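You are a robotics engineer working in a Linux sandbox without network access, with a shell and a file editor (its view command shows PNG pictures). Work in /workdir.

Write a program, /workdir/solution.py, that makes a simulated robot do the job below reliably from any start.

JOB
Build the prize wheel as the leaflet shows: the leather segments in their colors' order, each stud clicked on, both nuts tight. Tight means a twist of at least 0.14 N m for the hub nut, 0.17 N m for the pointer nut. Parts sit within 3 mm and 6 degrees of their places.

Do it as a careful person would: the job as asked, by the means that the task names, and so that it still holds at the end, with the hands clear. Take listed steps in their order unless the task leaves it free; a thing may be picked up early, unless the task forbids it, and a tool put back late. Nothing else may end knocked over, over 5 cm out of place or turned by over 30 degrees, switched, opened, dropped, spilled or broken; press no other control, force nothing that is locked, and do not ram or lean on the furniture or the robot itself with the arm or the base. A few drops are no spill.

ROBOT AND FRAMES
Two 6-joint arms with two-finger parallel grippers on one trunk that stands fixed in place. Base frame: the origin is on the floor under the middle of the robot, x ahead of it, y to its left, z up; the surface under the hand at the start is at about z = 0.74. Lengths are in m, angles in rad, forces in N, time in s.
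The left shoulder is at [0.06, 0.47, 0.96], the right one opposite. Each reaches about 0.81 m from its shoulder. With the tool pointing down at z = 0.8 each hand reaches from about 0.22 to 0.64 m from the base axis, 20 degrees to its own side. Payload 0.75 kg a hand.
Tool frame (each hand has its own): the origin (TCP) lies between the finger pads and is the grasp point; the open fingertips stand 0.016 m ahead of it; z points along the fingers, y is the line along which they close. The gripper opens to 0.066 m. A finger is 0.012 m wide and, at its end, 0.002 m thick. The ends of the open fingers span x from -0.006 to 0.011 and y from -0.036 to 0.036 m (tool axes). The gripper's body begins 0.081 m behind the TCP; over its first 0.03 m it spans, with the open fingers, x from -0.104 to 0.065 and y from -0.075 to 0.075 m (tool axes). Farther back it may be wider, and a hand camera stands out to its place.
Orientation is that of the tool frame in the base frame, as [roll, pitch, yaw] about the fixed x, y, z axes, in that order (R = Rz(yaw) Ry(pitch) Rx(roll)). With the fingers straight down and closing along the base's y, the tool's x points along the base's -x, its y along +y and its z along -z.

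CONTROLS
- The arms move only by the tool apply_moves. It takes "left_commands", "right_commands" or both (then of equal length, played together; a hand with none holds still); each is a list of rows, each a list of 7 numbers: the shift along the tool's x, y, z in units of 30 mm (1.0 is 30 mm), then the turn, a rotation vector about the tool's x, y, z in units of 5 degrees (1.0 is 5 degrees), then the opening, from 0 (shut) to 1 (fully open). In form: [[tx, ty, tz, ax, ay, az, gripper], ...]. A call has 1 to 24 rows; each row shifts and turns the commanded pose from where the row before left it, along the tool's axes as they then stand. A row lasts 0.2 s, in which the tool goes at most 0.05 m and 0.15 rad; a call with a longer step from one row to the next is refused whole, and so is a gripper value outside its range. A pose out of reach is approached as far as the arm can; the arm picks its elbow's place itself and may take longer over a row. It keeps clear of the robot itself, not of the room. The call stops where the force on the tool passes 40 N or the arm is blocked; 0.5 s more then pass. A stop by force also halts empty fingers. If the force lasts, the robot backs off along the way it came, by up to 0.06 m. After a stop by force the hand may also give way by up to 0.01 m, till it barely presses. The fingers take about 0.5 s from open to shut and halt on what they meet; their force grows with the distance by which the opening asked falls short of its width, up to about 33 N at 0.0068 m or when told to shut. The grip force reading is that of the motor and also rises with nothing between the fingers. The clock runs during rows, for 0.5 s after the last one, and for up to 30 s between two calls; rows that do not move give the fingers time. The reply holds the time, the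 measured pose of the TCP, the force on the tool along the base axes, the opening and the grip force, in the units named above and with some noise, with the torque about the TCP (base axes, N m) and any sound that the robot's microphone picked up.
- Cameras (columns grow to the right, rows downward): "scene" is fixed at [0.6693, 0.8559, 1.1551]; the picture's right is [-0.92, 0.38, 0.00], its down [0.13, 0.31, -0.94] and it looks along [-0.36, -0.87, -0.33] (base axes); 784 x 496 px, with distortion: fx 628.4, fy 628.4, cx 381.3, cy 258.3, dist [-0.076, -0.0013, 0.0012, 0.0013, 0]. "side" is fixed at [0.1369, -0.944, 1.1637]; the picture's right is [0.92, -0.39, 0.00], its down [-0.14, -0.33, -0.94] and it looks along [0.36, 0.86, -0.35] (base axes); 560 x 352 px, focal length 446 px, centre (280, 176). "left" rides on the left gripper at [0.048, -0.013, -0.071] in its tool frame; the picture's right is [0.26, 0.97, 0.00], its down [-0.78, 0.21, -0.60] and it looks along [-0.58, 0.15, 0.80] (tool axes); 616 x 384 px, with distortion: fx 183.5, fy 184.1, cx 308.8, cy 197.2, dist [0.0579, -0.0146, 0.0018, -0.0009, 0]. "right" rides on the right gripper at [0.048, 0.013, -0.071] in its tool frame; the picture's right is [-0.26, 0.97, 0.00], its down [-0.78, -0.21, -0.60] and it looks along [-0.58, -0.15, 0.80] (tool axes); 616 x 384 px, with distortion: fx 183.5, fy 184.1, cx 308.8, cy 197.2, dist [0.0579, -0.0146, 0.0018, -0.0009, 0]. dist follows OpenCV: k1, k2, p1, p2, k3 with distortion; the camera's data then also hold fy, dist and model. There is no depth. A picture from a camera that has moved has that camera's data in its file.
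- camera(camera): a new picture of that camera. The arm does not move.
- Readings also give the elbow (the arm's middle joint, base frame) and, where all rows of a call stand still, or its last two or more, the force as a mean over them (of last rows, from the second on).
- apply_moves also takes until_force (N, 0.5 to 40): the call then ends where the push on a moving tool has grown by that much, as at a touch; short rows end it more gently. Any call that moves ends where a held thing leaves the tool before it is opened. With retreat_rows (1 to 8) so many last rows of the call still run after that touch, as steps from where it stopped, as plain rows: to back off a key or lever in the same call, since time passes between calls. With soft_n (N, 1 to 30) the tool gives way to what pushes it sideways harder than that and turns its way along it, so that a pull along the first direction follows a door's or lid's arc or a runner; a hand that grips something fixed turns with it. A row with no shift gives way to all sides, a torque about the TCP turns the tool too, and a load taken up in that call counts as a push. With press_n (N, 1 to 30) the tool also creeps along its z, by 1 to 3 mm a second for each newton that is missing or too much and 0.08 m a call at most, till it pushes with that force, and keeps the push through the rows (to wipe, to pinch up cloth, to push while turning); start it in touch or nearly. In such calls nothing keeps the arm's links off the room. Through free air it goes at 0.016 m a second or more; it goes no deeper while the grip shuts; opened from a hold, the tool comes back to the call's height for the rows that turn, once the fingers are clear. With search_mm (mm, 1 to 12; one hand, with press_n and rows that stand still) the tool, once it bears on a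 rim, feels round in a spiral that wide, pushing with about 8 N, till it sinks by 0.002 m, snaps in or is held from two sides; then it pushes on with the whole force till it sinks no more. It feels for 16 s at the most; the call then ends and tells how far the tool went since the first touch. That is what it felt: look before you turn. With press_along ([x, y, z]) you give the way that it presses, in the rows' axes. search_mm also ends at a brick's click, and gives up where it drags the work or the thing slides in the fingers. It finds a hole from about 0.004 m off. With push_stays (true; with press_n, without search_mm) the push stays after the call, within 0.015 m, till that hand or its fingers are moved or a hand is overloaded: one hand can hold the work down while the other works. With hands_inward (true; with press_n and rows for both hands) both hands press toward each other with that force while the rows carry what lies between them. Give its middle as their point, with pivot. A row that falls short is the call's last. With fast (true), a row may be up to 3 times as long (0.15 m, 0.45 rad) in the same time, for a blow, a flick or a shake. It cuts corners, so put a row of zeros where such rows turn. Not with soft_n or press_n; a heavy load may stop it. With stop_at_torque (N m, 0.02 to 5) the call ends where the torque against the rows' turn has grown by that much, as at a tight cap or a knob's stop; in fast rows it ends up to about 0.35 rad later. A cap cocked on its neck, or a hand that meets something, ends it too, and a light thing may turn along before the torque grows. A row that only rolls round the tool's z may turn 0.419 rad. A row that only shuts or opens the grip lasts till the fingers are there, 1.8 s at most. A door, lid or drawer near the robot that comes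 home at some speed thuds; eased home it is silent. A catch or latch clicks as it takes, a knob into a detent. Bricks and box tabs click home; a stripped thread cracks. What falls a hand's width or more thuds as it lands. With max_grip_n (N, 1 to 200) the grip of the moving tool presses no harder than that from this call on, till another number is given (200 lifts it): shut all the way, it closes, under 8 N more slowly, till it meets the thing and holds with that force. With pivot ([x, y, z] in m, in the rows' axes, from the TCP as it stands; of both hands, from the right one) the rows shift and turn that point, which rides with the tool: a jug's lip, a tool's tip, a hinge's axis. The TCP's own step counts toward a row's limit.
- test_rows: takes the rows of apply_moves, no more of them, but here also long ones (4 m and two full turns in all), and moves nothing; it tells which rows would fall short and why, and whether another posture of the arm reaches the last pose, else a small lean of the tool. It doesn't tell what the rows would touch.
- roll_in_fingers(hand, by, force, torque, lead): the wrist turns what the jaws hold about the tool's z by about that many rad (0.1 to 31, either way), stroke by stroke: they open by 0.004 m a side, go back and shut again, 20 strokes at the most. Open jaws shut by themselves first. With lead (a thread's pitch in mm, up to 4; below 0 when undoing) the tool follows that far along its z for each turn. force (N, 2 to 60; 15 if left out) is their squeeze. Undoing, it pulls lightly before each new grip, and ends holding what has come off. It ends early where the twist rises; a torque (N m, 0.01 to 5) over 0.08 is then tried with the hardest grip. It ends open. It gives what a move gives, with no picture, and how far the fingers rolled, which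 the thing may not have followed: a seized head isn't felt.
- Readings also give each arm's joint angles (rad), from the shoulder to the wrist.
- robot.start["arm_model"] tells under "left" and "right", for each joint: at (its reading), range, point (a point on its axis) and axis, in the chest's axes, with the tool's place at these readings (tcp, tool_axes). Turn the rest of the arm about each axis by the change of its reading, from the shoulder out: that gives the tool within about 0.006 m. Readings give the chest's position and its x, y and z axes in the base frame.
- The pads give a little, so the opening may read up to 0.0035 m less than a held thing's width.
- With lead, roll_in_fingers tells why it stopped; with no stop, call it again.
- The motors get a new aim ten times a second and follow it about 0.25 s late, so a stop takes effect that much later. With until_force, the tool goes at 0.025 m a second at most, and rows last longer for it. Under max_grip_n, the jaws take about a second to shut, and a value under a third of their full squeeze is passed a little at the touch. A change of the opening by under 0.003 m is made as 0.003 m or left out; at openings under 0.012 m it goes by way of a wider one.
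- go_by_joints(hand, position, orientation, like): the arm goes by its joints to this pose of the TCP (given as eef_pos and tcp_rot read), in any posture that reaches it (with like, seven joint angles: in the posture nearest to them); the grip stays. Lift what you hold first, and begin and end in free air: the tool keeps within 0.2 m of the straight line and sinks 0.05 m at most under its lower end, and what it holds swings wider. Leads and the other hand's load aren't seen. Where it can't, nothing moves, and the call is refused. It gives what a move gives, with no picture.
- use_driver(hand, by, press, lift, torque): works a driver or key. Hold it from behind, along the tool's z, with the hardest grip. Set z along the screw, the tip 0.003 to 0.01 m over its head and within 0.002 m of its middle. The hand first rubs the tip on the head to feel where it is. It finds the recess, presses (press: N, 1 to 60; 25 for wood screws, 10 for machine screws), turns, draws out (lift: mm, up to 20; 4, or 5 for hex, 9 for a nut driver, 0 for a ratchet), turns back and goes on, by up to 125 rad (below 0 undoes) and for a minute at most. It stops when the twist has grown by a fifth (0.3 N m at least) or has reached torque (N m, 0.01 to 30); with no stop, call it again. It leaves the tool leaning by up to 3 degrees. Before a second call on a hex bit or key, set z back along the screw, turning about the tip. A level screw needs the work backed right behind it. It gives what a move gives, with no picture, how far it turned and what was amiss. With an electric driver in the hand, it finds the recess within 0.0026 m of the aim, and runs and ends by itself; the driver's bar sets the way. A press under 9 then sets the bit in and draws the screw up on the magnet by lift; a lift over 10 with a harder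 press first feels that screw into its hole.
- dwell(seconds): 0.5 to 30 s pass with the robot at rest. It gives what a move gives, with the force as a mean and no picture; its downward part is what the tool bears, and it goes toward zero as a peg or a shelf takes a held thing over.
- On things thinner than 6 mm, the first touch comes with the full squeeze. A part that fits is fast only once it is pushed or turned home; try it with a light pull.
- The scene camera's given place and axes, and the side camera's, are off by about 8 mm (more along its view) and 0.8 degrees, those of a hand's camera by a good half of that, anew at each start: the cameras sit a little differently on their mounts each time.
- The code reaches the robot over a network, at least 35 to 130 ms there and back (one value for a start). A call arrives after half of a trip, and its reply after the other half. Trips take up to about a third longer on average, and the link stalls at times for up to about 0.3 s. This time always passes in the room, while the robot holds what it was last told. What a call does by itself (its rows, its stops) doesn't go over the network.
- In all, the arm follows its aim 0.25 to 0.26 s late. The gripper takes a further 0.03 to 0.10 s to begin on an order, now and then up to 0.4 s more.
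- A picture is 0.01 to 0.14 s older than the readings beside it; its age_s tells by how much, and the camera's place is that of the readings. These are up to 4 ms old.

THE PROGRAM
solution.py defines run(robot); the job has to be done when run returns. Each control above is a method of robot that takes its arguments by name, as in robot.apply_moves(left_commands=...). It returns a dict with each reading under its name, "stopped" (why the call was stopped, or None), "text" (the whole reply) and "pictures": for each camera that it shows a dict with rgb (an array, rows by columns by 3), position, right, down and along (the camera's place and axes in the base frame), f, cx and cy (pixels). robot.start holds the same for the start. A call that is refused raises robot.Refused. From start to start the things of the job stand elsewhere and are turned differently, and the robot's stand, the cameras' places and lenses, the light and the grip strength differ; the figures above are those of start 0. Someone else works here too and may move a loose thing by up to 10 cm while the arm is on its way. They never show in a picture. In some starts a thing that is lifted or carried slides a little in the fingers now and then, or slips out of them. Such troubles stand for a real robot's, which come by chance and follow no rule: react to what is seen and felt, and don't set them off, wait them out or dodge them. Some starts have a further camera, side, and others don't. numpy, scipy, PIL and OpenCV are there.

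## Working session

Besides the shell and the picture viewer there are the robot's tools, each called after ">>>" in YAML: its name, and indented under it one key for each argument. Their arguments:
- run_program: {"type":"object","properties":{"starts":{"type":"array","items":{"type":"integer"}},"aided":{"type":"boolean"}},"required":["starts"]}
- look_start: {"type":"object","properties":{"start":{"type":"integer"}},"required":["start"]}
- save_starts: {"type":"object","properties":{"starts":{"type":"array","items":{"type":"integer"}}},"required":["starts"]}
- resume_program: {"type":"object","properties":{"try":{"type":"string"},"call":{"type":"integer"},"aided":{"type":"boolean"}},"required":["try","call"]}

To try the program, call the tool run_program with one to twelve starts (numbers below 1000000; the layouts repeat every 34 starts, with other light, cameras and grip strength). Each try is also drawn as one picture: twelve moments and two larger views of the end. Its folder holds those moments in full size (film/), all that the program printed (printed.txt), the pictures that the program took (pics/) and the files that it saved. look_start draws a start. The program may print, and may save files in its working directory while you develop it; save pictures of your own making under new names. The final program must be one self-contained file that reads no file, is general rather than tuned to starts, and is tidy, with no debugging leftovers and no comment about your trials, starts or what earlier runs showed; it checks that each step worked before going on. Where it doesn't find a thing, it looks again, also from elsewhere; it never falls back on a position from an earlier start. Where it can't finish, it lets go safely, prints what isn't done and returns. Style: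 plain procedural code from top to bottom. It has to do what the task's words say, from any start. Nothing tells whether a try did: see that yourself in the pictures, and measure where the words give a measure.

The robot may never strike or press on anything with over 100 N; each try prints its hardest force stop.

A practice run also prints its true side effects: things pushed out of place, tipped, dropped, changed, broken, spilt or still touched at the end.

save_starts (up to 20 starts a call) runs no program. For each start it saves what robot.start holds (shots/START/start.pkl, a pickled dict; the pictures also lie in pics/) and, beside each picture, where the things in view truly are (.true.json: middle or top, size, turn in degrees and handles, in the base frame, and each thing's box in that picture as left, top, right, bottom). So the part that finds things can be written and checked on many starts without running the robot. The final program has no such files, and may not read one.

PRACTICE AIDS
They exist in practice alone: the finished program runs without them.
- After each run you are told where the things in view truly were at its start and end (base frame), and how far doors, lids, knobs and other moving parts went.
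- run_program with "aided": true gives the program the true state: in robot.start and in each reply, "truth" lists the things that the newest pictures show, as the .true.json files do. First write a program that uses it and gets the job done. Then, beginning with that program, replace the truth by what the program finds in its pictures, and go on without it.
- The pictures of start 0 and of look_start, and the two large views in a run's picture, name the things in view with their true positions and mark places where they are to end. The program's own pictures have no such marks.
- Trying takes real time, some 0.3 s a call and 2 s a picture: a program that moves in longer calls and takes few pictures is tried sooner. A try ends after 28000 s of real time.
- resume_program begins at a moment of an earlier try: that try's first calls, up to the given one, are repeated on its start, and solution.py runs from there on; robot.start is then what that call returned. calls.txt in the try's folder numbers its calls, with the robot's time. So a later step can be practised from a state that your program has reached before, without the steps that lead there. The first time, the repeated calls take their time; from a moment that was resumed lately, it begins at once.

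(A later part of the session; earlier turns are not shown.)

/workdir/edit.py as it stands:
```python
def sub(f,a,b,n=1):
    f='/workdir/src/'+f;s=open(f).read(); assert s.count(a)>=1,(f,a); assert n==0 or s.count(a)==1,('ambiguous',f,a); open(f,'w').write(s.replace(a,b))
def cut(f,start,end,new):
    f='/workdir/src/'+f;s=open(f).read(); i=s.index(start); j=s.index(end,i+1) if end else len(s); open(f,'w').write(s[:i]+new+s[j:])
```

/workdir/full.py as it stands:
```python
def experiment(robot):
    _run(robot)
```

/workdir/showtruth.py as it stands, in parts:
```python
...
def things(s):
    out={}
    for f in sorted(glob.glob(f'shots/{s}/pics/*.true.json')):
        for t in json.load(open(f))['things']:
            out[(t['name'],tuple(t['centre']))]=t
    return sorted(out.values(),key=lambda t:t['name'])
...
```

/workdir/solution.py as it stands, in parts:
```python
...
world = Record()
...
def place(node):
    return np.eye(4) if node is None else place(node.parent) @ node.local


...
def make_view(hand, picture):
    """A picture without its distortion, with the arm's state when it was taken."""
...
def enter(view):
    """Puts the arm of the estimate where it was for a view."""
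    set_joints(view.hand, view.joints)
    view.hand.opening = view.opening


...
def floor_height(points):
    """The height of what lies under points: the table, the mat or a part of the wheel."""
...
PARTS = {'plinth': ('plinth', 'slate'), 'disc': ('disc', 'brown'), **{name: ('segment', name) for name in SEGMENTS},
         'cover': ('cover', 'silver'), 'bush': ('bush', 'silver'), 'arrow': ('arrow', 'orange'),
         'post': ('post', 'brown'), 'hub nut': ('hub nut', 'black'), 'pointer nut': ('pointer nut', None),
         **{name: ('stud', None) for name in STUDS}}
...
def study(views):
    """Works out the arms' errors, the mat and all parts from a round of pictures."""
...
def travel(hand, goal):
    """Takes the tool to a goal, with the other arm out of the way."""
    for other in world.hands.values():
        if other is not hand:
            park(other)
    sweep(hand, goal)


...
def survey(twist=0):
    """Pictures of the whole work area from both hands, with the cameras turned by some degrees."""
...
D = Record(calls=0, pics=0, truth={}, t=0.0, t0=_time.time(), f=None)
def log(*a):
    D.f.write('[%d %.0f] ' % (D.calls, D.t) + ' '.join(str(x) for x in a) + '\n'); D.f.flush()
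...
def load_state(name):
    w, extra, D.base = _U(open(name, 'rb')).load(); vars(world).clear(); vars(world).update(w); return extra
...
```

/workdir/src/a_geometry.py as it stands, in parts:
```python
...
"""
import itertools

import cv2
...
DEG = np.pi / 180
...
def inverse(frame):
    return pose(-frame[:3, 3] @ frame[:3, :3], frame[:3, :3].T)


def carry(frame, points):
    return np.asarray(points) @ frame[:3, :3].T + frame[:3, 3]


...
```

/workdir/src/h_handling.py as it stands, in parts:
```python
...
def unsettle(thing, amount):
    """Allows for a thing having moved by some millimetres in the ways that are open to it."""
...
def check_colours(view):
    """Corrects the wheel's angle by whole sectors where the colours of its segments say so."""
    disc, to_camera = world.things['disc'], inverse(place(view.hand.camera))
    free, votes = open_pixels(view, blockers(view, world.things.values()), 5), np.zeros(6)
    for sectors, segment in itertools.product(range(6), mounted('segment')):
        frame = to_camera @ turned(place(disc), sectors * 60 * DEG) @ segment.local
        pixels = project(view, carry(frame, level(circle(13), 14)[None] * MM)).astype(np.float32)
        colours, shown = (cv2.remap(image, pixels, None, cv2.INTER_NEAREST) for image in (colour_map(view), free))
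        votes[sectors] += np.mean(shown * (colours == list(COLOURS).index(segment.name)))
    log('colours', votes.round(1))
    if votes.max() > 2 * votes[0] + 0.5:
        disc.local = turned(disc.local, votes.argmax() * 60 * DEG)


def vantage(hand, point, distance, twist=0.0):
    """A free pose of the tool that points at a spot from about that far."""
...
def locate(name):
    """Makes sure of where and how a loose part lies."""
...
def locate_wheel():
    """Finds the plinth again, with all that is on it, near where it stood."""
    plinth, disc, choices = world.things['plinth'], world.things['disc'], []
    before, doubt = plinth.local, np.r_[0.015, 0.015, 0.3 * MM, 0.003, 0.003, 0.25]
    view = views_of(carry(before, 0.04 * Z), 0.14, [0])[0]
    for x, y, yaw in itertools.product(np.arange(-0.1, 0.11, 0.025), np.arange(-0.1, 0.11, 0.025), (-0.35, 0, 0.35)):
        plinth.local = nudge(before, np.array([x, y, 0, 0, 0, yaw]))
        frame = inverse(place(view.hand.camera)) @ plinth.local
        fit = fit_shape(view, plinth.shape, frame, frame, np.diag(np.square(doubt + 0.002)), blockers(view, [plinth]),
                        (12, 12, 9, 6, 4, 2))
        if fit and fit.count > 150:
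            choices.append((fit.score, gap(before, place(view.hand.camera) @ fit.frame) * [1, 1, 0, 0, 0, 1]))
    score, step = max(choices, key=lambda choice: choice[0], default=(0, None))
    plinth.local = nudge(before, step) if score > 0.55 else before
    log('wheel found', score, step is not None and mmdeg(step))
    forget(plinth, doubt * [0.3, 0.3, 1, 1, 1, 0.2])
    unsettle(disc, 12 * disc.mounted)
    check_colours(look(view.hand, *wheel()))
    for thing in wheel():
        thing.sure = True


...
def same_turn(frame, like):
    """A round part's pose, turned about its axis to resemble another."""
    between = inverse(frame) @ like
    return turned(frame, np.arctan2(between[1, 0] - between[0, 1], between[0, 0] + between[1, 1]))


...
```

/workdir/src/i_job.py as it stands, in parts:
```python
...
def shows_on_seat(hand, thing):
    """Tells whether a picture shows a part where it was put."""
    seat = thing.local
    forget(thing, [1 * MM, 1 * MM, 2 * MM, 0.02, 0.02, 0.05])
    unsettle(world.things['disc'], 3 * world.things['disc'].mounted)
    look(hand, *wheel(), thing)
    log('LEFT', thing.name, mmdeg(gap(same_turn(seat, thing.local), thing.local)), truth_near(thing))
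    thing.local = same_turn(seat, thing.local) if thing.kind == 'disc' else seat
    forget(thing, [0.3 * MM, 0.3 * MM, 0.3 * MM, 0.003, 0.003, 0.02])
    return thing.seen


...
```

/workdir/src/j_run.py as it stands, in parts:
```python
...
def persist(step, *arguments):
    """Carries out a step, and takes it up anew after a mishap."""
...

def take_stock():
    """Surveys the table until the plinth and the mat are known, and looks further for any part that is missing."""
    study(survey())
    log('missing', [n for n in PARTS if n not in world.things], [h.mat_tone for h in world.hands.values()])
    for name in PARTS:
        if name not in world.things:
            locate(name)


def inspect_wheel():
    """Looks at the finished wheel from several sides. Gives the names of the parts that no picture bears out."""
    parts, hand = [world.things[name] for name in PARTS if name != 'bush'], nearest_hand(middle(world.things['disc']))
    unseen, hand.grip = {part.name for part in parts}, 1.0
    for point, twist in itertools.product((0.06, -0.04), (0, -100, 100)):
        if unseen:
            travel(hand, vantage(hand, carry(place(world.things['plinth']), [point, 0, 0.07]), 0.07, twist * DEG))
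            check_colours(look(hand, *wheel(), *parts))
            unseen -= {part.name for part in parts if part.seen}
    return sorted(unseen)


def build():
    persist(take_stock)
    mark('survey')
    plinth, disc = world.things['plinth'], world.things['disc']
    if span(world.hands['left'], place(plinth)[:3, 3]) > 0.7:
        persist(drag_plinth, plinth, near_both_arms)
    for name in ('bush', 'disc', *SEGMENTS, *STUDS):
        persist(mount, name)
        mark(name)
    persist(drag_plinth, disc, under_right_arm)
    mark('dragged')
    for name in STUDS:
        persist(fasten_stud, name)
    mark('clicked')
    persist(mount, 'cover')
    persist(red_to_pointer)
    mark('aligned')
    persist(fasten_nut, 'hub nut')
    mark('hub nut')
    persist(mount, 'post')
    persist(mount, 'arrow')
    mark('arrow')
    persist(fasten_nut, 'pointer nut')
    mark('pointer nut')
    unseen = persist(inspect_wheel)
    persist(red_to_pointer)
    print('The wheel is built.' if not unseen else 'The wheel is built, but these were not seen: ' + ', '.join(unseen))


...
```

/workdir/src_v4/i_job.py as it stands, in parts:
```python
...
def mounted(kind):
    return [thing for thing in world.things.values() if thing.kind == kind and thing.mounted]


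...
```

```bash
cd /workdir && grep -h "look" runs/02[89]*/log.txt | grep "disc-" | cut -c1-150 | head; python3 - <<'EOF'
from edit import *
sub('i_job.py',"thing.local = same_turn(seat, thing.local) if thing.kind == 'disc' else seat","thing.local = same_turn(seat, thing.local)")
cut('j_run.py',"def take_stock","def inspect_wheel",'''def take_stock():
    """Surveys the table. A part that shows nowhere yet is looked for again when its turn comes."""
    try:
        study(survey())
    except Trouble:
        study(survey(-80))
    log('missing', [n for n in PARTS if n not in world.things], [h.mat_tone for h in world.hands.values()])
    persist(locate, 'plinth')
    persist(locate, 'disc')
    for name in PARTS:
        if name not in world.things:
            with contextlib.suppress(Trouble):
                locate(name)


''')
sub('j_run.py',"persist(take_stock)","take_stock()")
sub('j_run.py',"""        if unseen:
            travel(hand, vantage(hand, carry(place(world.things['plinth']), [point, 0, 0.07]), 0.07, twist * DEG))
""","""        if unseen:
            travel(hand, vantage(hand, carry(place(world.things['plinth']), [point, 0, 0.07]), 0.07, twist * DEG))
            unsettle(world.things['disc'], 2)
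""")
sub('a_geometry.py',"import itertools\n","import contextlib\nimport itertools\n")
sub('h_handling.py',"plinth, disc, choices = world.things['plinth'], world.things['disc'], []","plinth, choices = world.things['plinth'], []")
sub('h_handling.py',"    unsettle(disc, 12 * disc.mounted)\n","    for disc in mounted('disc'):\n        unsettle(disc, 12)\n")
sub('h_handling.py',"disc, to_camera = world.things['disc'], inverse(place(view.hand.camera))","disc, to_camera = world.things.get('disc'), inverse(place(view.hand.camera))")
EOF
cat > lint.py <<'EOF'
import ast,sys,builtins,symtable
src=open(sys.argv[1] if len(sys.argv)>1 else 'solution.py').read()
top=symtable.symtable(src,'s','exec');G={s.get_name() for s in top.get_symbols() if s.is_assigned() or s.is_imported() or s.is_namespace()}|set(dir(builtins))
used=set()
def walk(t):
    for s in t.get_symbols():
        if s.is_referenced() and (s.is_global() or t is top):
            used.add(s.get_name())
            if s.get_name() not in G: print('undefined',s.get_name(),'in',t.get_name())
        elif t is not top and s.is_assigned() and not s.is_referenced() and s.get_name()!='_' and not any(s.get_name() in [x.get_name() for x in c.get_symbols()] for c in t.get_children()): print('unused local',s.get_name(),'in',t.get_name())
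    for c in t.get_children(): walk(c)
walk(top)
print('unused',sorted(G-used-set(dir(builtins))))
EOF
./build.sh full.py; python3 lint.py
cat > t61.py <<'EOF'
from t44 import *
import time,dev
# offline checks of the new pieces on stored states
dev.D.f=sys.stdout
for run,s,st in (('028',205,'st_aligned.pkl'),('028',207,'st_aligned.pkl')):
    load_state(f'/workdir/runs/{run}_start{s}/{st}')
    P=place(world.things['plinth'])
    pts=carry(P,np.array([[x,0.01,0] for x in np.arange(-0.12,0.17,0.02)]))
    t0=time.time();print(floor_height(pts),floor_height(pts[3]),type(floor_height(pts[3])),time.time()-t0)
    n=int([l for l in open(f'/workdir/runs/{run}_start{s}/log.txt') if 'END' in l][0].split()[3])
    for k in range(60,n,25):
        hn,pic,T=load_state(f'/workdir/runs/{run}_start{s}/snap{k:03d}.pkl');v=make_view(world.hands[hn],pic);enter(v)
        if mounted('segment'): print(k,len(mounted('segment')),end=' ');check_colours(v)
EOF
python3 t61.py
```

```text
[364 572] look stud2+87 plin+88 disc-45 blue?70 crea?92 red+76 gree+90 blac-52 yell-37
[594 993] look stud6+78 plin+85 disc-45 blue+93 crea?92 red+66 gree+57 blac-48 yell-40
[606 1008] look plin+84 disc-42 blue+55 crea+99 red+75 gree+62 blac-46 yell-49 stud6-38
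[1165 1808] look plin?81 disc-34 blue-43 crea-40 red-32 gree-50 blac+64 yell-51 cove+73 hub+74
[1174 1843] look plin?81 disc-44 blue+64 crea+71 red+56 gree+76 blac+88 yell+67 cove+75 hub+79
[1183 1875] look plin?81 disc-36 blue+64 crea+80 red+68 gree+79 blac-37 yell+86 cove+68 hub+63
[1193 1909] look plin?81 disc-39 blue+60 crea-46 red-43 gree-46 blac+56 yell?86 cove+73 hub+69
[1204 1945] look plin?81 disc-37 blue+66 crea-52 red-39 gree-33 blac-45 yell?86 cove+69 hub+59
[1215 1983] look plin?81 disc-39 blue+65 crea-44 red-42 gree-33 blac+56 yell?86 cove+77 hub+79
[1221 1996] look plin?81 disc-38 blue-43 crea+57 red+61 gree+59 blac-42 yell-31 cove+77 hub+57
unused local __init__ in Record
unused local centre in rounded
unused local to_camera in blockers
unused local moves in track
unused local window in search
unused local floors in match_stance
unused local total in match_stance
unused local hand in study
unused local run_up in poise
unused local point in plan_move
unused local aside in plan_move
unused local yaws in free_places
unused local flattest in plan_righting
unused local disc in plan_dial
unused local way in plan_dial
unused local way in plan_slide
unused local bearing in plan_slide
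unused local tilt in plan_slide
unused local before in stroke
unused local turn in seat_options
unused local start in wind
unused local persistent_id in _P
unused local persistent_load in _U
unused local __init__ in Proxy
unused local __getattr__ in Proxy
unused ['CUBE', 'load_state', 'os', 'run']
[0.74  0.752 0.81  0.81  0.81  0.83  0.83  0.83  0.81  0.81  0.81  0.772 0.772 0.772 0.752] 0.81 <class 'numpy.float64'> 0.0008323192596435547
60 5 [0 0] colours [0. 0. 0. 0. 0. 0.]
85 6 [0 0] colours [3.7 0.2 0.1 0.  0.  0. ]
110 6 [0 0] colours [2.7 0.2 0.2 0.  0.  0. ]
135 6 [0 0] colours [3.2 0.  0.  0.  0.  0. ]
160 6 [0 0] colours [0. 0. 0. 0. 0. 0.]
185 6 [0 0] colours [2.4 0.  0.1 0.  0.1 0.1]
210 6 [0 0] colours [0.8 0.  0.  0.  0.  0. ]
235 6 [0 0] colours [1.8 0.7 0.  0.  0.2 0. ]
260 6 [0 0] colours [1.4 0.  0.  0.  0.1 0. ]
[0.74  0.74  0.811 0.811 0.811 0.83  0.83  0.83  0.81  0.81  0.81  0.772 0.772 0.772 0.752] 0.811 <class 'numpy.float64'> 0.0007886886596679688
60 4 [0 0] colours [1. 0. 0. 0. 0. 0.]
85 5 [0 0] colours [0. 0. 0. 0. 0. 0.]
110 6 [0 0] colours [3.2 0.  0.  0.  0.  0. ]
135 6 [0 0] colours [0. 0. 0. 0. 0. 0.]
160 6 [0 0] colours [1.3 0.  0.  0.  0.  0. ]
185 6 [0 0] colours [0. 0. 0. 0. 0. 0.]
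210 6 [0 0] colours [4.4 0.  0.2 0.  0.1 0. ]
235 6 [0 0] colours [0. 0. 0. 0. 0. 0.]
```

```bash
cd /workdir && f=$(grep -l "^\[1165 1808\] look plin?81" runs/02[89]*/log.txt); echo $f; grep -n "^\[11[4-9][0-9] \|^\[12[0-3][0-9] " $f | grep -v poise | cut -c1-190 | head -50; f2=$(grep -l "^\[594 993\] look stud6" runs/02[89]*/log.txt); echo $f2
```

```text
runs/028_start204/log.txt
1321:[1140 1745]    REPLY apply_moves {} ['stops so far: 1, the hardest at 40 N']
1322:[1141 1745] look hub+76 plin?81 disc+68 blue+92 crea+75 red+86 gree+62 blac+71 yell?61 cove+77
1323:[1142 1747]    REPLY apply_moves {} ['stops so far: 1, the hardest at 40 N']
1324:[1143 1748]    REPLY apply_moves {} ['stops so far: 1, the hardest at 40 N']
1325:[1144 1748]    REPLY apply_moves {} ['stops so far: 1, the hardest at 40 N']
1326:[1144 1748] ready [ 0.7 -0.1 11.2 -0.  -0.1 -0.3]
1327:[1145 1750]    REPLY apply_moves {} ['stops so far: 1, the hardest at 40 N']
1328:[1145 1750] touch [-0.1 -0.3  6.8 -0.  -0.  -0.1]
1329:[1146 1750]    REPLY apply_moves {} ['stops so far: 1, the hardest at 40 N']
1330:[1146 1750] bear [ 0.1 -0.2  6.6  0.1 -0.2 -0. ] [ 3.1  2.  12.8]
1331:[1147 1756]    REPLY apply_moves {} ['stops so far: 1, the hardest at 40 N']
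1332:[1148 1761]    REPLY apply_moves {} ['stops so far: 1, the hardest at 40 N']
1333:[1149 1762]    REPLY apply_moves {} ['stops so far: 1, the hardest at 40 N']
1334:[1149 1762] pull 0.10150049585211374 [-1.5 -2.  -8.2]
1335:[1149 1762] STATE hub nut_on call 1149
1336:[1150 1763]    REPLY apply_moves {} ['stops so far: 1, the hardest at 40 N']
1337:[1151 1764]    REPLY apply_moves {'max_grip_n': 200} ['stops so far: 1, the hardest at 40 N']
1338:[1152 1769]    REPLY apply_moves {} ['stops so far: 1, the hardest at 40 N']
1339:[1153 1774]    REPLY apply_moves {} ['stops so far: 1, the hardest at 40 N']
1340:[1154 1774] look plin?81 disc+56 blue-38 crea-42 red+88 gree+75 blac+86 yell+63 cove+58 hub+74
1341:[1155 1778]    REPLY apply_moves {} ['stops so far: 1, the hardest at 40 N']
1342:[1156 1779]    REPLY apply_moves {} ['stops so far: 1, the hardest at 40 N']
1343:[1157 1780]    REPLY apply_moves {} ['stops so far: 1, the hardest at 40 N']
1344:[1158 1781]    REPLY apply_moves {'max_grip_n': 13} ['stops so far: 1, the hardest at 40 N']
1345:[1158 1781] regrip [ 0.3 -0.1 84.5] [ 0.6  0.  -0.  -0.8  0.5 -0.4] 0.0292 11.5 0.1
1346:[1159 1791]    REPLY apply_moves {'stop_at_torque': 0.06} ['stops so far: 1, the hardest at 40 N']
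1347:[1160 1796]    REPLY apply_moves {'stop_at_torque': 0.06} ['stops so far: 1, the hardest at 40 N']
1348:[1160 1796] stroke False 0.82 0.08362919931501404 0.16 [ 6.4  2.7 -3.3] 0.0292
1349:[1161 1797]    REPLY apply_moves {} ['stops so far: 1, the hardest at 40 N']
1350:[1162 1798]    REPLY apply_moves {'max_grip_n': 200} ['stops so far: 1, the hardest at 40 N']
1351:[1163 1804]    REPLY apply_moves {} ['stops so far: 1, the hardest at 40 N']
1352:[1164 1808]    REPLY apply_moves {} ['stops so far: 1, the hardest at 40 N']
1353:[1165 1808] look plin?81 disc-34 blue-43 crea-40 red-32 gree-50 blac+64 yell-51 cove+73 hub+74
1354:[1166 1816]    REPLY apply_moves {} ['stops so far: 1, the hardest at 40 N']
1355:[1167 1818]    REPLY apply_moves {'max_grip_n': 13} ['stops so far: 1, the hardest at 40 N']
1356:[1167 1818] regrip [ 0.3 -0.  83.6] [ 0.9  0.5 -0.4  0.1 -0.2 -0.1] 0.0291 11.7 0.11
1357:[1168 1826]    REPLY apply_moves {'stop_at_torque': 0.06} ['stops so far: 1, the hardest at 40 N']
1358:[1169 1831]    REPLY apply_moves {'stop_at_torque': 0.06} ['stops so far: 1, the hardest at 40 N']
1359:[1169 1831] stroke False 0.83 0.08276367529845559 0.21 [ 5.7  5.4 -2.2] 0.0291
1360:[1170 1832]    REPLY apply_moves {} ['stops so far: 1, the hardest at 40 N']
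1361:[1171 1833]    REPLY apply_moves {'max_grip_n': 200} ['stops so far: 1, the hardest at 40 N']
1362:[1172 1838]    REPLY apply_moves {} ['stops so far: 1, the hardest at 40 N']
1363:[1173 1843]    REPLY apply_moves {} ['stops so far: 1, the hardest at 40 N']
1364:[1174 1843] look plin?81 disc-44 blue+64 crea+71 red+56 gree+76 blac+88 yell+67 cove+75 hub+79
1365:[1175 1846]    REPLY apply_moves {} ['stops so far: 1, the hardest at 40 N']
1366:[1176 1848]    REPLY apply_moves {'max_grip_n': 13} ['stops so far: 1, the hardest at 40 N']
1367:[1176 1848] regrip [ 0.3 -0.  82.6] [ 1.1  0.6  1.5  0.1 -0.8  0.1] 0.0291 10.5 0.13
1368:[1177 1856]    REPLY apply_moves {'stop_at_torque': 0.06} ['stops so far: 1, the hardest at 40 N']
1369:[1178 1863]    REPLY apply_moves {'stop_at_torque': 0.06} ['stops so far: 1, the hardest at 40 N']
1370:[1178 1863] stroke False 0.83 0.08173333459900436 0.18 [-7.4 -5.7  2. ] 0.0286
runs/028_start204/log.txt
```

>>> run_program:
  starts: [216,217,218,219,220,221,222,223,224,225,226,227]
  aided: true

```text
start 216: the program ran to its end; ended at 2417 s after 1282 calls; force stops 0; side effects: none; picture: runs/031_start216/film.png
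truly, at the start (base frame, m): wheel plinth middle [0.478, 0.04, 0.8], turned -90.0 degrees; nylon bush middle [0.402, 0.265, 0.76], turned -90.0 degrees; wheel disc middle [0.559, 0.397, 0.769], turned -104.0 degrees; red leather segment middle [0.574, -0.145, 0.759], turned 0.0 degrees; cream leather segment middle [0.333, -0.296, 0.759], turned 80.0 degrees; blue leather segment middle [0.481, -0.149, 0.759], turned -158.0 degrees; yellow leather segment middle [0.59, -0.329, 0.759], turned 145.0 degrees; black leather segment middle [0.481, -0.27, 0.759], turned 0.0 degrees; green leather segment middle [0.358, -0.148, 0.759], turned -35.0 degrees; hub cover middle [0.48, 0.198, 0.761], turned -90.0 degrees; pointer post middle [0.424, 0.214, 0.782], turned -28.0 degrees; pointer arrow middle [0.56, 0.199, 0.757], turned 77.0 degrees; dome stud middle [0.342, 0.393, 0.759], turned 146.0 degrees; dome stud middle [0.42, 0.476, 0.747], turned -180.0 degrees; dome stud middle [0.32, 0.468, 0.747], turned 0.0 degrees; dome stud middle [0.306, 0.344, 0.747], turned 27.0 degrees
truly, at the end (base frame, m): wheel plinth middle [0.423, -0.198, 0.8], turned -78.0 degrees; nylon bush middle [0.396, -0.204, 0.78], turned 103.0 degrees; wheel disc middle [0.396, -0.205, 0.805], turned 102.0 degrees; red leather segment middle [0.457, -0.192, 0.803], turned 13.0 degrees; cream leather segment middle [0.414, -0.145, 0.803], turned 73.0 degrees; blue leather segment middle [0.354, -0.159, 0.803], turned 133.0 degrees; yellow leather segment middle [0.335, -0.218, 0.803], turned -168.0 degrees; black leather segment middle [0.377, -0.264, 0.803], turned -108.0 degrees; green leather segment middle [0.438, -0.25, 0.803], turned -48.0 degrees; hub cover middle [0.396, -0.205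, 0.821], turned 166.0 degrees; pointer post middle [0.518, -0.178, 0.802], turned -78.0 degrees; pointer arrow middle [0.496, -0.182, 0.837], turned -78.0 degrees; dome stud middle [0.332, -0.219, 0.818], turned 139.0 degrees; dome stud middle [0.376, -0.268, 0.818], turned -81.0 degrees; dome stud middle [0.461, -0.191, 0.818], turned -72.0 degrees; dome stud middle [0.416, -0.142, 0.818], turned 27.0 degrees
The wheel is built.
calls 1282 pics 282 real 3459

start 217: the program ran to its end; ended at 1913 s after 1010 calls; force stops 0; side effects: none; picture: runs/031_start217/film.png
truly, at the start (base frame, m): wheel plinth middle [0.478, -0.11, 0.8], turned -90.0 degrees; nylon bush middle [0.402, 0.115, 0.76], turned -90.0 degrees; wheel disc middle [0.591, 0.243, 0.769], turned -1.0 degrees; red leather segment middle [0.574, -0.295, 0.759], turned 0.0 degrees; cream leather segment middle [0.357, -0.388, 0.759], turned 1.0 degrees; blue leather segment middle [0.481, -0.295, 0.759], turned 0.0 degrees; yellow leather segment middle [0.574, -0.467, 0.759], turned -79.0 degrees; black leather segment middle [0.473, -0.478, 0.759], turned 168.0 degrees; green leather segment middle [0.345, -0.29, 0.759], turned -89.0 degrees; hub cover middle [0.48, 0.048, 0.761], turned -90.0 degrees; pointer post middle [0.408, 0.048, 0.782], turned -90.0 degrees; pointer arrow middle [0.545, 0.072, 0.757], turned -159.0 degrees; dome stud middle [0.338, 0.233, 0.759], turned -102.0 degrees; dome stud middle [0.351, 0.192, 0.759], turned -87.0 degrees; dome stud middle [0.321, -0.096, 0.759], turned 71.0 degrees; dome stud middle [0.316, 0.044, 0.759], turned 149.0 degrees
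truly, at the end (base frame, m): wheel plinth middle [0.445, -0.194, 0.8], turned -90.0 degrees; nylon bush middle [0.418, -0.194, 0.78], turned -56.0 degrees; wheel disc middle [0.418, -0.194, 0.805], turned -150.0 degrees; red leather segment middle [0.479, -0.194, 0.803], turned 0.0 degrees; cream leather segment middle [0.449, -0.14, 0.803], turned 59.0 degrees; blue leather segment middle [0.387, -0.14, 0.803], turned 121.0 degrees; yellow leather segment middle [0.355, -0.194, 0.803], turned 180.0 degrees; black leather segment middle [0.386, -0.247, 0.803], turned -119.0 degrees; green leather segment middle [0.448, -0.248, 0.803], turned -61.0 degrees; hub cover middle [0.417, -0.194, 0.821], turned -37.0 degrees; pointer post middle [0.543, -0.195, 0.802], turned 180.0 degrees; pointer arrow middle [0.52, -0.195, 0.837], turned -91.0 degrees; dome stud middle [0.451, -0.137, 0.818], turned 77.0 degrees; dome stud middle [0.352, -0.194, 0.818], turned 21.0 degrees; dome stud middle [0.45, -0.251, 0.818], turned 48.0 degrees; dome stud middle [0.385, -0.137, 0.818], turned 122.0 degrees
The wheel is built.
calls 1010 pics 237 real 2832

start 218: the program ran to its end; ended at 5746 s after 2711 calls; force stops 1, the hardest at 40 N; side effects: none; picture: runs/031_start218/film.png
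truly, at the start (base frame, m): wheel plinth middle [0.478, -0.11, 0.8], turned -90.0 degrees; nylon bush middle [0.402, 0.115, 0.76], turned -90.0 degrees; wheel disc middle [0.617, 0.252, 0.769], turned -97.0 degrees; red leather segment middle [0.574, -0.295, 0.759], turned 0.0 degrees; cream leather segment middle [0.588, -0.411, 0.759], turned 4.0 degrees; blue leather segment middle [0.481, -0.295, 0.759], turned 0.0 degrees; yellow leather segment middle [0.669, -0.396, 0.754], turned -173.0 degrees; black leather segment middle [0.481, -0.42, 0.759], turned 0.0 degrees; green leather segment middle [0.345, -0.279, 0.759], turned -29.0 degrees; hub cover middle [0.468, 0.034, 0.761], turned 57.0 degrees; pointer post middle [0.395, 0.051, 0.782], turned -23.0 degrees; pointer arrow middle [0.593, 0.066, 0.757], turned -61.0 degrees; dome stud middle [0.35, 0.187, 0.759], turned 105.0 degrees; dome stud middle [0.307, 0.244, 0.747], turned 174.0 degrees; dome stud middle [0.338, 0.319, 0.747], turned 155.0 degrees; dome stud middle [0.317, 0.129, 0.759], turned 138.0 degrees
truly, at the end (base frame, m): wheel plinth middle [0.431, -0.193, 0.8], turned -88.0 degrees; nylon bush middle [0.403, -0.195, 0.78], turned 178.0 degrees; wheel disc middle [0.403, -0.194, 0.805], turned 30.0 degrees; red leather segment middle [0.465, -0.195, 0.803], turned -1.0 degrees; cream leather segment middle [0.435, -0.141, 0.803], turned 60.0 degrees; blue leather segment middle [0.372, -0.14, 0.803], turned 120.0 degrees; yellow leather segment middle [0.341, -0.195, 0.803], turned 180.0 degrees; black leather segment middle [0.372, -0.248, 0.803], turned -120.0 degrees; green leather segment middle [0.434, -0.248, 0.803], turned -60.0 degrees; hub cover middle [0.403, -0.194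, 0.821], turned -175.0 degrees; pointer post middle [0.528, -0.189, 0.802], turned -88.0 degrees; pointer arrow middle [0.505, -0.19, 0.837], turned -88.0 degrees; dome stud middle [0.37, -0.137, 0.818], turned -35.0 degrees; dome stud middle [0.436, -0.137, 0.818], turned 139.0 degrees; dome stud middle [0.436, -0.252, 0.818], turned -28.0 degrees; dome stud middle [0.469, -0.194, 0.818], turned -64.0 degrees
Stopped: the pointer nut is not to be found. Not done: pointer nut not mounted, red turned to the pointer.
calls 2711 pics 733 real 6599

start 219: the program ran to its end; ended at 3065 s after 1686 calls; force stops 0; side effects: none; picture: runs/031_start219/film.png
truly, at the start (base frame, m): wheel plinth middle [0.478, -0.06, 0.8], turned -90.0 degrees; nylon bush middle [0.414, 0.168, 0.76], turned -3.0 degrees; wheel disc middle [0.604, 0.293, 0.769], turned 71.0 degrees; red leather segment middle [0.598, -0.265, 0.759], turned -170.0 degrees; cream leather segment middle [0.357, -0.377, 0.759], turned -145.0 degrees; blue leather segment middle [0.504, -0.248, 0.759], turned -169.0 degrees; yellow leather segment middle [0.631, -0.43, 0.759], turned -67.0 degrees; black leather segment middle [0.476, -0.392, 0.759], turned -149.0 degrees; green leather segment middle [0.414, -0.262, 0.759], turned 5.0 degrees; hub cover middle [0.48, 0.098, 0.761], turned -90.0 degrees; pointer post middle [0.546, 0.094, 0.782], turned 2.0 degrees; pointer arrow middle [0.591, 0.087, 0.757], turned 169.0 degrees; dome stud middle [0.332, 0.352, 0.759], turned 139.0 degrees; dome stud middle [0.32, 0.294, 0.759], turned -67.0 degrees; dome stud middle [0.35, 0.233, 0.759], turned -90.0 degrees; dome stud middle [0.35, 0.187, 0.759], turned -90.0 degrees
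truly, at the end (base frame, m): wheel plinth middle [0.425, -0.193, 0.8], turned -86.0 degrees; nylon bush middle [0.398, -0.194, 0.78], turned -85.0 degrees; wheel disc middle [0.398, -0.194, 0.805], turned -26.0 degrees; red leather segment middle [0.46, -0.191, 0.803], turned 4.0 degrees; cream leather segment middle [0.425, -0.139, 0.803], turned 65.0 degrees; blue leather segment middle [0.363, -0.143, 0.803], turned 124.0 degrees; yellow leather segment middle [0.336, -0.199, 0.803], turned -176.0 degrees; black leather segment middle [0.37, -0.25, 0.803], turned -116.0 degrees; green leather segment middle [0.432, -0.246, 0.803], turned -56.0 degrees; hub cover middle [0.398, -0.194, 0.821], turned 154.0 degrees; pointer post middle [0.522, -0.186, 0.802], turned -86.0 degrees; pointer arrow middle [0.499, -0.187, 0.837], turned -86.0 degrees; dome stud middle [0.369, -0.254, 0.818], turned -120.0 degrees; dome stud middle [0.332, -0.199, 0.818], turned -44.0 degrees; dome stud middle [0.427, -0.135, 0.818], turned 155.0 degrees; dome stud middle [0.361, -0.14, 0.818], turned 127.0 degrees
The wheel is built.
calls 1686 pics 385 real 4517

start 220: the program ran to its end; ended at 2654 s after 1460 calls; force stops 0; side effects: none; picture: runs/031_start220/film.png
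truly, at the start (base frame, m): wheel plinth middle [0.428, -0.06, 0.8], turned -90.0 degrees; nylon bush middle [0.352, 0.165, 0.76], turned -90.0 degrees; wheel disc middle [0.541, 0.294, 0.769], turned 49.0 degrees; red leather segment middle [0.524, -0.245, 0.759], turned 0.0 degrees; cream leather segment middle [0.325, -0.362, 0.759], turned -157.0 degrees; blue leather segment middle [0.431, -0.245, 0.759], turned 0.0 degrees; yellow leather segment middle [0.587, -0.429, 0.759], turned 7.0 degrees; black leather segment middle [0.47, -0.392, 0.759], turned -107.0 degrees; green leather segment middle [0.338, -0.214, 0.759], turned 86.0 degrees; hub cover middle [0.43, 0.098, 0.761], turned -90.0 degrees; pointer post middle [0.335, 0.108, 0.782], turned -100.0 degrees; pointer arrow middle [0.528, 0.096, 0.757], turned 108.0 degrees; dome stud middle [0.332, 0.335, 0.759], turned -79.0 degrees; dome stud middle [0.279, 0.337, 0.759], turned 103.0 degrees; dome stud middle [0.267, 0.287, 0.759], turned 84.0 degrees; dome stud middle [0.268, -0.077, 0.759], turned -122.0 degrees
truly, at the end (base frame, m): wheel plinth middle [0.389, -0.139, 0.8], turned -89.0 degrees; nylon bush middle [0.361, -0.139, 0.78], turned 61.0 degrees; wheel disc middle [0.361, -0.139, 0.805], turned -148.0 degrees; red leather segment middle [0.424, -0.137, 0.803], turned 2.0 degrees; cream leather segment middle [0.391, -0.084, 0.803], turned 62.0 degrees; blue leather segment middle [0.329, -0.087, 0.803], turned 122.0 degrees; yellow leather segment middle [0.299, -0.141, 0.803], turned -177.0 degrees; black leather segment middle [0.332, -0.194, 0.803], turned -118.0 degrees; green leather segment middle [0.394, -0.192, 0.803], turned -58.0 degrees; hub cover middle [0.361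, -0.139, 0.821], turned 6.0 degrees; pointer post middle [0.486, -0.137, 0.802], turned -178.0 degrees; pointer arrow middle [0.463, -0.137, 0.837], turned -90.0 degrees; dome stud middle [0.33, -0.197, 0.818], turned 56.0 degrees; dome stud middle [0.427, -0.137, 0.818], turned 18.0 degrees; dome stud middle [0.295, -0.141, 0.818], turned 124.0 degrees; dome stud middle [0.327, -0.083, 0.818], turned 110.0 degrees
The wheel is built.
calls 1460 pics 314 real 4027

start 221: the program ran to its end; ended at 3405 s after 1778 calls; force stops 0; side effects: none; picture: runs/031_start221/film.png
truly, at the start (base frame, m): wheel plinth middle [0.478, 0.04, 0.8], turned -90.0 degrees; nylon bush middle [0.402, 0.265, 0.76], turned -90.0 degrees; wheel disc middle [0.601, 0.381, 0.769], turned 100.0 degrees; red leather segment middle [0.587, -0.157, 0.759], turned 14.0 degrees; cream leather segment middle [0.351, -0.33, 0.759], turned 37.0 degrees; blue leather segment middle [0.496, -0.133, 0.759], turned 6.0 degrees; yellow leather segment middle [0.594, -0.356, 0.759], turned 115.0 degrees; black leather segment middle [0.481, -0.27, 0.759], turned 0.0 degrees; green leather segment middle [0.38, -0.159, 0.759], turned -82.0 degrees; hub cover middle [0.48, 0.198, 0.761], turned -90.0 degrees; pointer post middle [0.408, 0.198, 0.782], turned -90.0 degrees; pointer arrow middle [0.587, 0.183, 0.757], turned -134.0 degrees; dome stud middle [0.335, 0.335, 0.759], turned -60.0 degrees; dome stud middle [0.317, 0.264, 0.759], turned 114.0 degrees; dome stud middle [0.321, 0.42, 0.759], turned -1.0 degrees; dome stud middle [0.293, 0.462, 0.748], turned -133.0 degrees
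truly, at the end (base frame, m): wheel plinth middle [0.417, -0.206, 0.8], turned -86.0 degrees; nylon bush middle [0.39, -0.208, 0.78], turned 1.0 degrees; wheel disc middle [0.389, -0.207, 0.805], turned -28.0 degrees; red leather segment middle [0.451, -0.205, 0.803], turned 3.0 degrees; cream leather segment middle [0.418, -0.153, 0.803], turned 62.0 degrees; blue leather segment middle [0.356, -0.155, 0.803], turned 122.0 degrees; yellow leather segment middle [0.327, -0.21, 0.803], turned -177.0 degrees; black leather segment middle [0.361, -0.263, 0.803], turned -117.0 degrees; green leather segment middle [0.422, -0.26, 0.803], turned -58.0 degrees; hub cover middle [0.389, -0.207, 0.821], turned -14.0 degrees; pointer post middle [0.515, -0.198, 0.802], turned -176.0 degrees; pointer arrow middle [0.492, -0.2, 0.837], turned -87.0 degrees; dome stud middle [0.354, -0.151, 0.818], turned -63.0 degrees; dome stud middle [0.359, -0.266, 0.818], turned -131.0 degrees; dome stud middle [0.425, -0.263, 0.818], turned 67.0 degrees; dome stud middle [0.455, -0.205, 0.818], turned -29.0 degrees
The wheel is built.
calls 1778 pics 390 real 4777

start 222: the program ran to its end; ended at 1955 s after 1061 calls; force stops 0; side effects: none; picture: runs/031_start222/film.png
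truly, at the start (base frame, m): wheel plinth middle [0.385, -0.178, 0.8], turned -98.0 degrees; nylon bush middle [0.423, 0.058, 0.76], turned -6.0 degrees; wheel disc middle [0.586, 0.17, 0.769], turned 85.0 degrees; red leather segment middle [0.524, -0.345, 0.759], turned 0.0 degrees; cream leather segment middle [0.311, -0.502, 0.759], turned 26.0 degrees; blue leather segment middle [0.431, -0.345, 0.759], turned 0.0 degrees; yellow leather segment middle [0.549, -0.544, 0.759], turned 96.0 degrees; black leather segment middle [0.601, -0.451, 0.758], turned -96.0 degrees; green leather segment middle [0.338, -0.345, 0.759], turned 0.0 degrees; hub cover middle [0.43, -0.002, 0.761], turned -90.0 degrees; pointer post middle [0.349, 0.023, 0.782], turned -40.0 degrees; pointer arrow middle [0.554, -0.087, 0.757], turned -171.0 degrees; dome stud middle [0.315, 0.207, 0.759], turned 17.0 degrees; dome stud middle [0.266, 0.099, 0.759], turned 80.0 degrees; dome stud middle [0.397, 0.254, 0.759], turned 91.0 degrees; dome stud middle [0.328, 0.072, 0.759], turned 121.0 degrees
truly, at the end (base frame, m): wheel plinth middle [0.387, -0.155, 0.8], turned -102.0 degrees; nylon bush middle [0.36, -0.149, 0.78], turned 105.0 degrees; wheel disc middle [0.36, -0.149, 0.805], turned -164.0 degrees; red leather segment middle [0.421, -0.164, 0.803], turned -13.0 degrees; cream leather segment middle [0.403, -0.104, 0.803], turned 46.0 degrees; blue leather segment middle [0.343, -0.09, 0.803], turned 107.0 degrees; yellow leather segment middle [0.3, -0.134, 0.803], turned 166.0 degrees; black leather segment middle [0.318, -0.194, 0.803], turned -134.0 degrees; green leather segment middle [0.377, -0.208, 0.803], turned -74.0 degrees; hub cover middle [0.36, -0.149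, 0.821], turned 35.0 degrees; pointer post middle [0.483, -0.175, 0.802], turned -12.0 degrees; pointer arrow middle [0.46, -0.171, 0.837], turned -102.0 degrees; dome stud middle [0.315, -0.197, 0.818], turned -64.0 degrees; dome stud middle [0.424, -0.165, 0.818], turned 174.0 degrees; dome stud middle [0.342, -0.086, 0.818], turned -107.0 degrees; dome stud middle [0.406, -0.102, 0.818], turned -176.0 degrees
The wheel is built.
calls 1061 pics 246 real 2892

start 223: the program ran to its end; ended at 4153 s after 2209 calls; force stops 0; side effects: none; picture: runs/031_start223/film.png
truly, at the start (base frame, m): wheel plinth middle [0.478, -0.06, 0.8], turned -90.0 degrees; nylon bush middle [0.402, 0.165, 0.76], turned -90.0 degrees; wheel disc middle [0.6, 0.288, 0.769], turned 99.0 degrees; red leather segment middle [0.581, -0.214, 0.759], turned -117.0 degrees; cream leather segment middle [0.346, -0.361, 0.759], turned 28.0 degrees; blue leather segment middle [0.481, -0.245, 0.759], turned 0.0 degrees; yellow leather segment middle [0.586, -0.436, 0.759], turned 123.0 degrees; black leather segment middle [0.485, -0.348, 0.759], turned -2.0 degrees; green leather segment middle [0.381, -0.254, 0.759], turned 88.0 degrees; hub cover middle [0.493, 0.09, 0.761], turned -59.0 degrees; pointer post middle [0.408, 0.098, 0.782], turned -90.0 degrees; pointer arrow middle [0.577, 0.098, 0.757], turned -90.0 degrees; dome stud middle [0.331, 0.368, 0.747], turned -175.0 degrees; dome stud middle [0.336, 0.317, 0.759], turned 148.0 degrees; dome stud middle [0.32, 0.141, 0.759], turned 152.0 degrees; dome stud middle [0.307, 0.091, 0.747], turned 153.0 degrees
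truly, at the end (base frame, m): wheel plinth middle [0.426, -0.183, 0.8], turned -86.0 degrees; nylon bush middle [0.398, -0.185, 0.78], turned 0.0 degrees; wheel disc middle [0.398, -0.185, 0.805], turned -86.0 degrees; red leather segment middle [0.459, -0.181, 0.803], turned 4.0 degrees; cream leather segment middle [0.425, -0.129, 0.803], turned 64.0 degrees; blue leather segment middle [0.364, -0.133, 0.803], turned 124.0 degrees; yellow leather segment middle [0.336, -0.189, 0.803], turned -176.0 degrees; black leather segment middle [0.371, -0.24, 0.803], turned -116.0 degrees; green leather segment middle [0.433, -0.237, 0.803], turned -55.0 degrees; hub cover middle [0.398, -0.185, 0.821], turned -151.0 degrees; pointer post middle [0.523, -0.177, 0.802], turned -86.0 degrees; pointer arrow middle [0.5, -0.179, 0.837], turned -87.0 degrees; dome stud middle [0.464, -0.181, 0.818], turned 77.0 degrees; dome stud middle [0.435, -0.24, 0.818], turned 43.0 degrees; dome stud middle [0.369, -0.244, 0.818], turned 83.0 degrees; dome stud middle [0.332, -0.19, 0.818], turned 145.0 degrees
The wheel is built.
calls 2209 pics 440 real 5998

start 224: the program ran to its end; ended at 1628 s after 1249 calls; force stops 0; side effects: none; picture: runs/031_start224/film.png
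truly, at the start (base frame, m): wheel plinth middle [0.478, -0.21, 0.8], turned -90.0 degrees; nylon bush middle [0.402, 0.015, 0.76], turned -90.0 degrees; wheel disc middle [0.548, 0.17, 0.769], turned 92.0 degrees; red leather segment middle [0.574, -0.395, 0.759], turned 0.0 degrees; cream leather segment middle [0.345, -0.536, 0.759], turned -65.0 degrees; blue leather segment middle [0.5, -0.363, 0.759], turned 174.0 degrees; yellow leather segment middle [0.624, -0.599, 0.759], turned -56.0 degrees; black leather segment middle [0.495, -0.618, 0.759], turned -26.0 degrees; green leather segment middle [0.354, -0.38, 0.759], turned -100.0 degrees; hub cover middle [0.48, -0.052, 0.761], turned -90.0 degrees; pointer post middle [0.422, -0.034, 0.782], turned -117.0 degrees; pointer arrow middle [0.577, -0.052, 0.757], turned -90.0 degrees; dome stud middle [0.316, 0.194, 0.759], turned -179.0 degrees; dome stud middle [0.322, 0.159, 0.759], turned 180.0 degrees; dome stud middle [0.307, -0.042, 0.747], turned 90.0 degrees; dome stud middle [0.35, 0.037, 0.759], turned -90.0 degrees
truly, at the end (base frame, m): wheel plinth middle [0.428, -0.201, 0.8], turned -90.0 degrees; nylon bush middle [0.4, -0.201, 0.78], turned -146.0 degrees; wheel disc middle [0.525, 0.067, 0.769], turned 66.0 degrees; red leather segment middle [0.574, -0.395, 0.759], turned 0.0 degrees; cream leather segment middle [0.345, -0.536, 0.759], turned -65.0 degrees; blue leather segment middle [0.5, -0.363, 0.759], turned 174.0 degrees; yellow leather segment middle [0.624, -0.599, 0.759], turned -56.0 degrees; black leather segment middle [0.495, -0.618, 0.759], turned -26.0 degrees; green leather segment middle [0.354, -0.38, 0.759], turned -100.0 degrees; hub cover middle [0.48,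 -0.052, 0.761], turned -90.0 degrees; pointer post middle [0.422, -0.034, 0.782], turned -117.0 degrees; pointer arrow middle [0.577, -0.052, 0.757], turned -90.0 degrees; dome stud middle [0.316, 0.194, 0.759], turned -179.0 degrees; dome stud middle [0.322, 0.159, 0.759], turned 180.0 degrees; dome stud middle [0.307, -0.042, 0.747], turned 90.0 degrees; dome stud middle [0.35, 0.037, 0.759], turned -90.0 degrees
Stopped: the disc cannot be picked up. Not done: disc not mounted, blue not mounted, cream not mounted, red not mounted, green not mounted, black not mounted, yellow not mounted, cover not mounted, arrow not mounted, post not mounted, hub nut not mounted, pointer nut not mounted, stud 1 not mounted, stud 2 not mounted, stud 3 not mounted, stud 4 not mounted, stud 5 not mounted, stud 6 not mounted, red turned to the pointer.
calls 1249 pics 335 real 2217

start 225: the program ran to its end; ended at 5746 s after 3128 calls; force stops 0; side effects: none; picture: runs/031_start225/film.png
truly, at the start (base frame, m): wheel plinth middle [0.478, 0.04, 0.8], turned -90.0 degrees; nylon bush middle [0.402, 0.265, 0.76], turned -90.0 degrees; wheel disc middle [0.54, 0.35, 0.769], turned -90.0 degrees; red leather segment middle [0.58, -0.131, 0.759], turned 122.0 degrees; cream leather segment middle [0.528, -0.259, 0.759], turned -156.0 degrees; blue leather segment middle [0.481, -0.145, 0.759], turned 0.0 degrees; yellow leather segment middle [0.513, -0.369, 0.759], turned 110.0 degrees; black leather segment middle [0.64, -0.295, 0.759], turned 31.0 degrees; green leather segment middle [0.338, -0.155, 0.759], turned 22.0 degrees; hub cover middle [0.48, 0.198, 0.761], turned -90.0 degrees; pointer post middle [0.408, 0.198, 0.782], turned -90.0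 degrees; pointer arrow middle [0.574, 0.199, 0.757], turned -46.0 degrees; dome stud middle [0.307, 0.257, 0.747], turned -90.0 degrees; dome stud middle [0.414, 0.468, 0.747], turned -25.0 degrees; dome stud middle [0.453, 0.487, 0.748], turned 82.0 degrees; dome stud middle [0.327, 0.311, 0.759], turned -128.0 degrees
truly, at the end (base frame, m): wheel plinth middle [0.477, 0.04, 0.8], turned -90.0 degrees; nylon bush middle [0.45, 0.039, 0.78], turned -150.0 degrees; wheel disc middle [0.45, 0.039, 0.805], turned -60.0 degrees; red leather segment middle [0.396, 0.069, 0.803], turned 150.0 degrees; cream leather segment middle [0.397, 0.008, 0.803], turned -149.0 degrees; blue leather segment middle [0.45, -0.023, 0.803], turned -90.0 degrees; yellow leather segment middle [0.503, 0.009, 0.803], turned -29.0 degrees; black leather segment middle [0.503, 0.07, 0.803], turned 30.0 degrees; green leather segment middle [0.45, 0.101, 0.803], turned 90.0 degrees; hub cover middle [0.48, 0.198, 0.761], turned -90.0 degrees; pointer post middle [0.408, 0.198, 0.782], turned -91.0 degrees; pointer arrow middle [0.574, 0.199, 0.757], turned -46.0 degrees; dome stud middle [0.307, 0.257, 0.747], turned -90.0 degrees; dome stud middle [0.449, 0.368, 0.759], turned -109.0 degrees; dome stud middle [0.393, 0.006, 0.819], turned -32.0 degrees; dome stud middle [0.507, 0.007, 0.819], turned -8.0 degrees
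Stopped: the stud 5 cannot be picked up. Not done: cover not mounted, arrow not mounted, post not mounted, hub nut not mounted, pointer nut not mounted, stud 1 not fast, stud 2 not fast, stud 3 not fast, stud 4 not fast, stud 5 not mounted, stud 6 not mounted, red turned to the pointer.
calls 3128 pics 738 real 6694

start 226: the program ran to its end; ended at 3077 s after 1618 calls; force stops 0; side effects: none; picture: runs/031_start226/film.png
truly, at the start (base frame, m): wheel plinth middle [0.478, 0.04, 0.8], turned -90.0 degrees; nylon bush middle [0.402, 0.265, 0.76], turned -90.0 degrees; wheel disc middle [0.54, 0.35, 0.769], turned -90.0 degrees; red leather segment middle [0.574, -0.145, 0.759], turned 0.0 degrees; cream leather segment middle [0.37, -0.296, 0.759], turned 85.0 degrees; blue leather segment middle [0.459, -0.156, 0.759], turned 131.0 degrees; yellow leather segment middle [0.642, -0.288, 0.759], turned -66.0 degrees; black leather segment middle [0.481, -0.27, 0.759], turned 0.0 degrees; green leather segment middle [0.343, -0.15, 0.759], turned -120.0 degrees; hub cover middle [0.504, 0.19, 0.761], turned -138.0 degrees; pointer post middle [0.386, 0.205, 0.782], turned 80.0 degrees; pointer arrow middle [0.598, 0.211, 0.757], turned -53.0 degrees; dome stud middle [0.348, 0.367, 0.759], turned 171.0 degrees; dome stud middle [0.306, 0.256, 0.747], turned -97.0 degrees; dome stud middle [0.34, 0.3, 0.759], turned -139.0 degrees; dome stud middle [0.306, 0.345, 0.747], turned 53.0 degrees
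truly, at the end (base frame, m): wheel plinth middle [0.431, -0.207, 0.8], turned -78.0 degrees; nylon bush middle [0.404, -0.212, 0.78], turned 70.0 degrees; wheel disc middle [0.404, -0.213, 0.805], turned 160.0 degrees; red leather segment middle [0.464, -0.202, 0.803], turned 11.0 degrees; cream leather segment middle [0.425, -0.155, 0.803], turned 70.0 degrees; blue leather segment middle [0.364, -0.165, 0.803], turned 131.0 degrees; yellow leather segment middle [0.343, -0.224, 0.803], turned -169.0 degrees; black leather segment middle [0.384, -0.271, 0.803], turned -110.0 degrees; green leather segment middle [0.444, -0.26, 0.803], turned -49.0 degrees; hub cover middle [0.404, -0.213, 0.821], turned -20.0 degrees; pointer post middle [0.527, -0.188, 0.802], turned 12.0 degrees; pointer arrow middle [0.504, -0.192, 0.837], turned -79.0 degrees; dome stud middle [0.469, -0.201, 0.818], turned 92.0 degrees; dome stud middle [0.382, -0.275, 0.818], turned 27.0 degrees; dome stud middle [0.426, -0.15, 0.818], turned 150.0 degrees; dome stud middle [0.447, -0.263, 0.818], turned -105.0 degrees
The wheel is built.
calls 1618 pics 363 real 4843

start 227: the program ran to its end; ended at 3394 s after 1788 calls; force stops 0; side effects: none; picture: runs/031_start227/film.png
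truly, at the start (base frame, m): wheel plinth middle [0.428, -0.01, 0.8], turned -90.0 degrees; nylon bush middle [0.352, 0.215, 0.76], turned -90.0 degrees; wheel disc middle [0.528, 0.359, 0.769], turned -128.0 degrees; red leather segment middle [0.546, -0.208, 0.759], turned -11.0 degrees; cream leather segment middle [0.339, -0.404, 0.759], turned 170.0 degrees; blue leather segment middle [0.431, -0.195, 0.759], turned 0.0 degrees; yellow leather segment middle [0.544, -0.388, 0.759], turned 155.0 degrees; black leather segment middle [0.431, -0.32, 0.759], turned 0.0 degrees; green leather segment middle [0.312, -0.166, 0.759], turned 80.0 degrees; hub cover middle [0.43, 0.148, 0.761], turned -90.0 degrees; pointer post middle [0.358, 0.148, 0.782], turned -90.0 degrees; pointer arrow middle [0.534, 0.132, 0.757], turned -90.0 degrees; dome stud middle [0.3, 0.375, 0.759], turned -90.0 degrees; dome stud middle [0.283, 0.314, 0.759], turned 153.0 degrees; dome stud middle [0.29, 0.253, 0.759], turned 47.0 degrees; dome stud middle [0.302, 0.44, 0.747], turned -98.0 degrees
truly, at the end (base frame, m): wheel plinth middle [0.394, -0.146, 0.8], turned -89.0 degrees; nylon bush middle [0.367, -0.146, 0.78], turned -25.0 degrees; wheel disc middle [0.366, -0.146, 0.805], turned 32.0 degrees; red leather segment middle [0.428, -0.143, 0.803], turned 2.0 degrees; cream leather segment middle [0.395, -0.092, 0.803], turned 62.0 degrees; blue leather segment middle [0.333, -0.094, 0.803], turned 122.0 degrees; yellow leather segment middle [0.304, -0.149, 0.803], turned -179.0 degrees; black leather segment middle [0.337, -0.201, 0.803], turned -117.0 degrees; green leather segment middle [0.399, -0.199, 0.803], turned -58.0 degrees; hub cover middle [0.366, -0.146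, 0.821], turned -96.0 degrees; pointer post middle [0.491, -0.143, 0.802], turned -89.0 degrees; pointer arrow middle [0.469, -0.144, 0.837], turned -87.0 degrees; dome stud middle [0.331, -0.09, 0.818], turned -148.0 degrees; dome stud middle [0.432, -0.143, 0.818], turned 101.0 degrees; dome stud middle [0.397, -0.088, 0.818], turned -71.0 degrees; dome stud middle [0.401, -0.202, 0.818], turned -32.0 degrees
The wheel is built.
calls 1788 pics 353 real 4781
```

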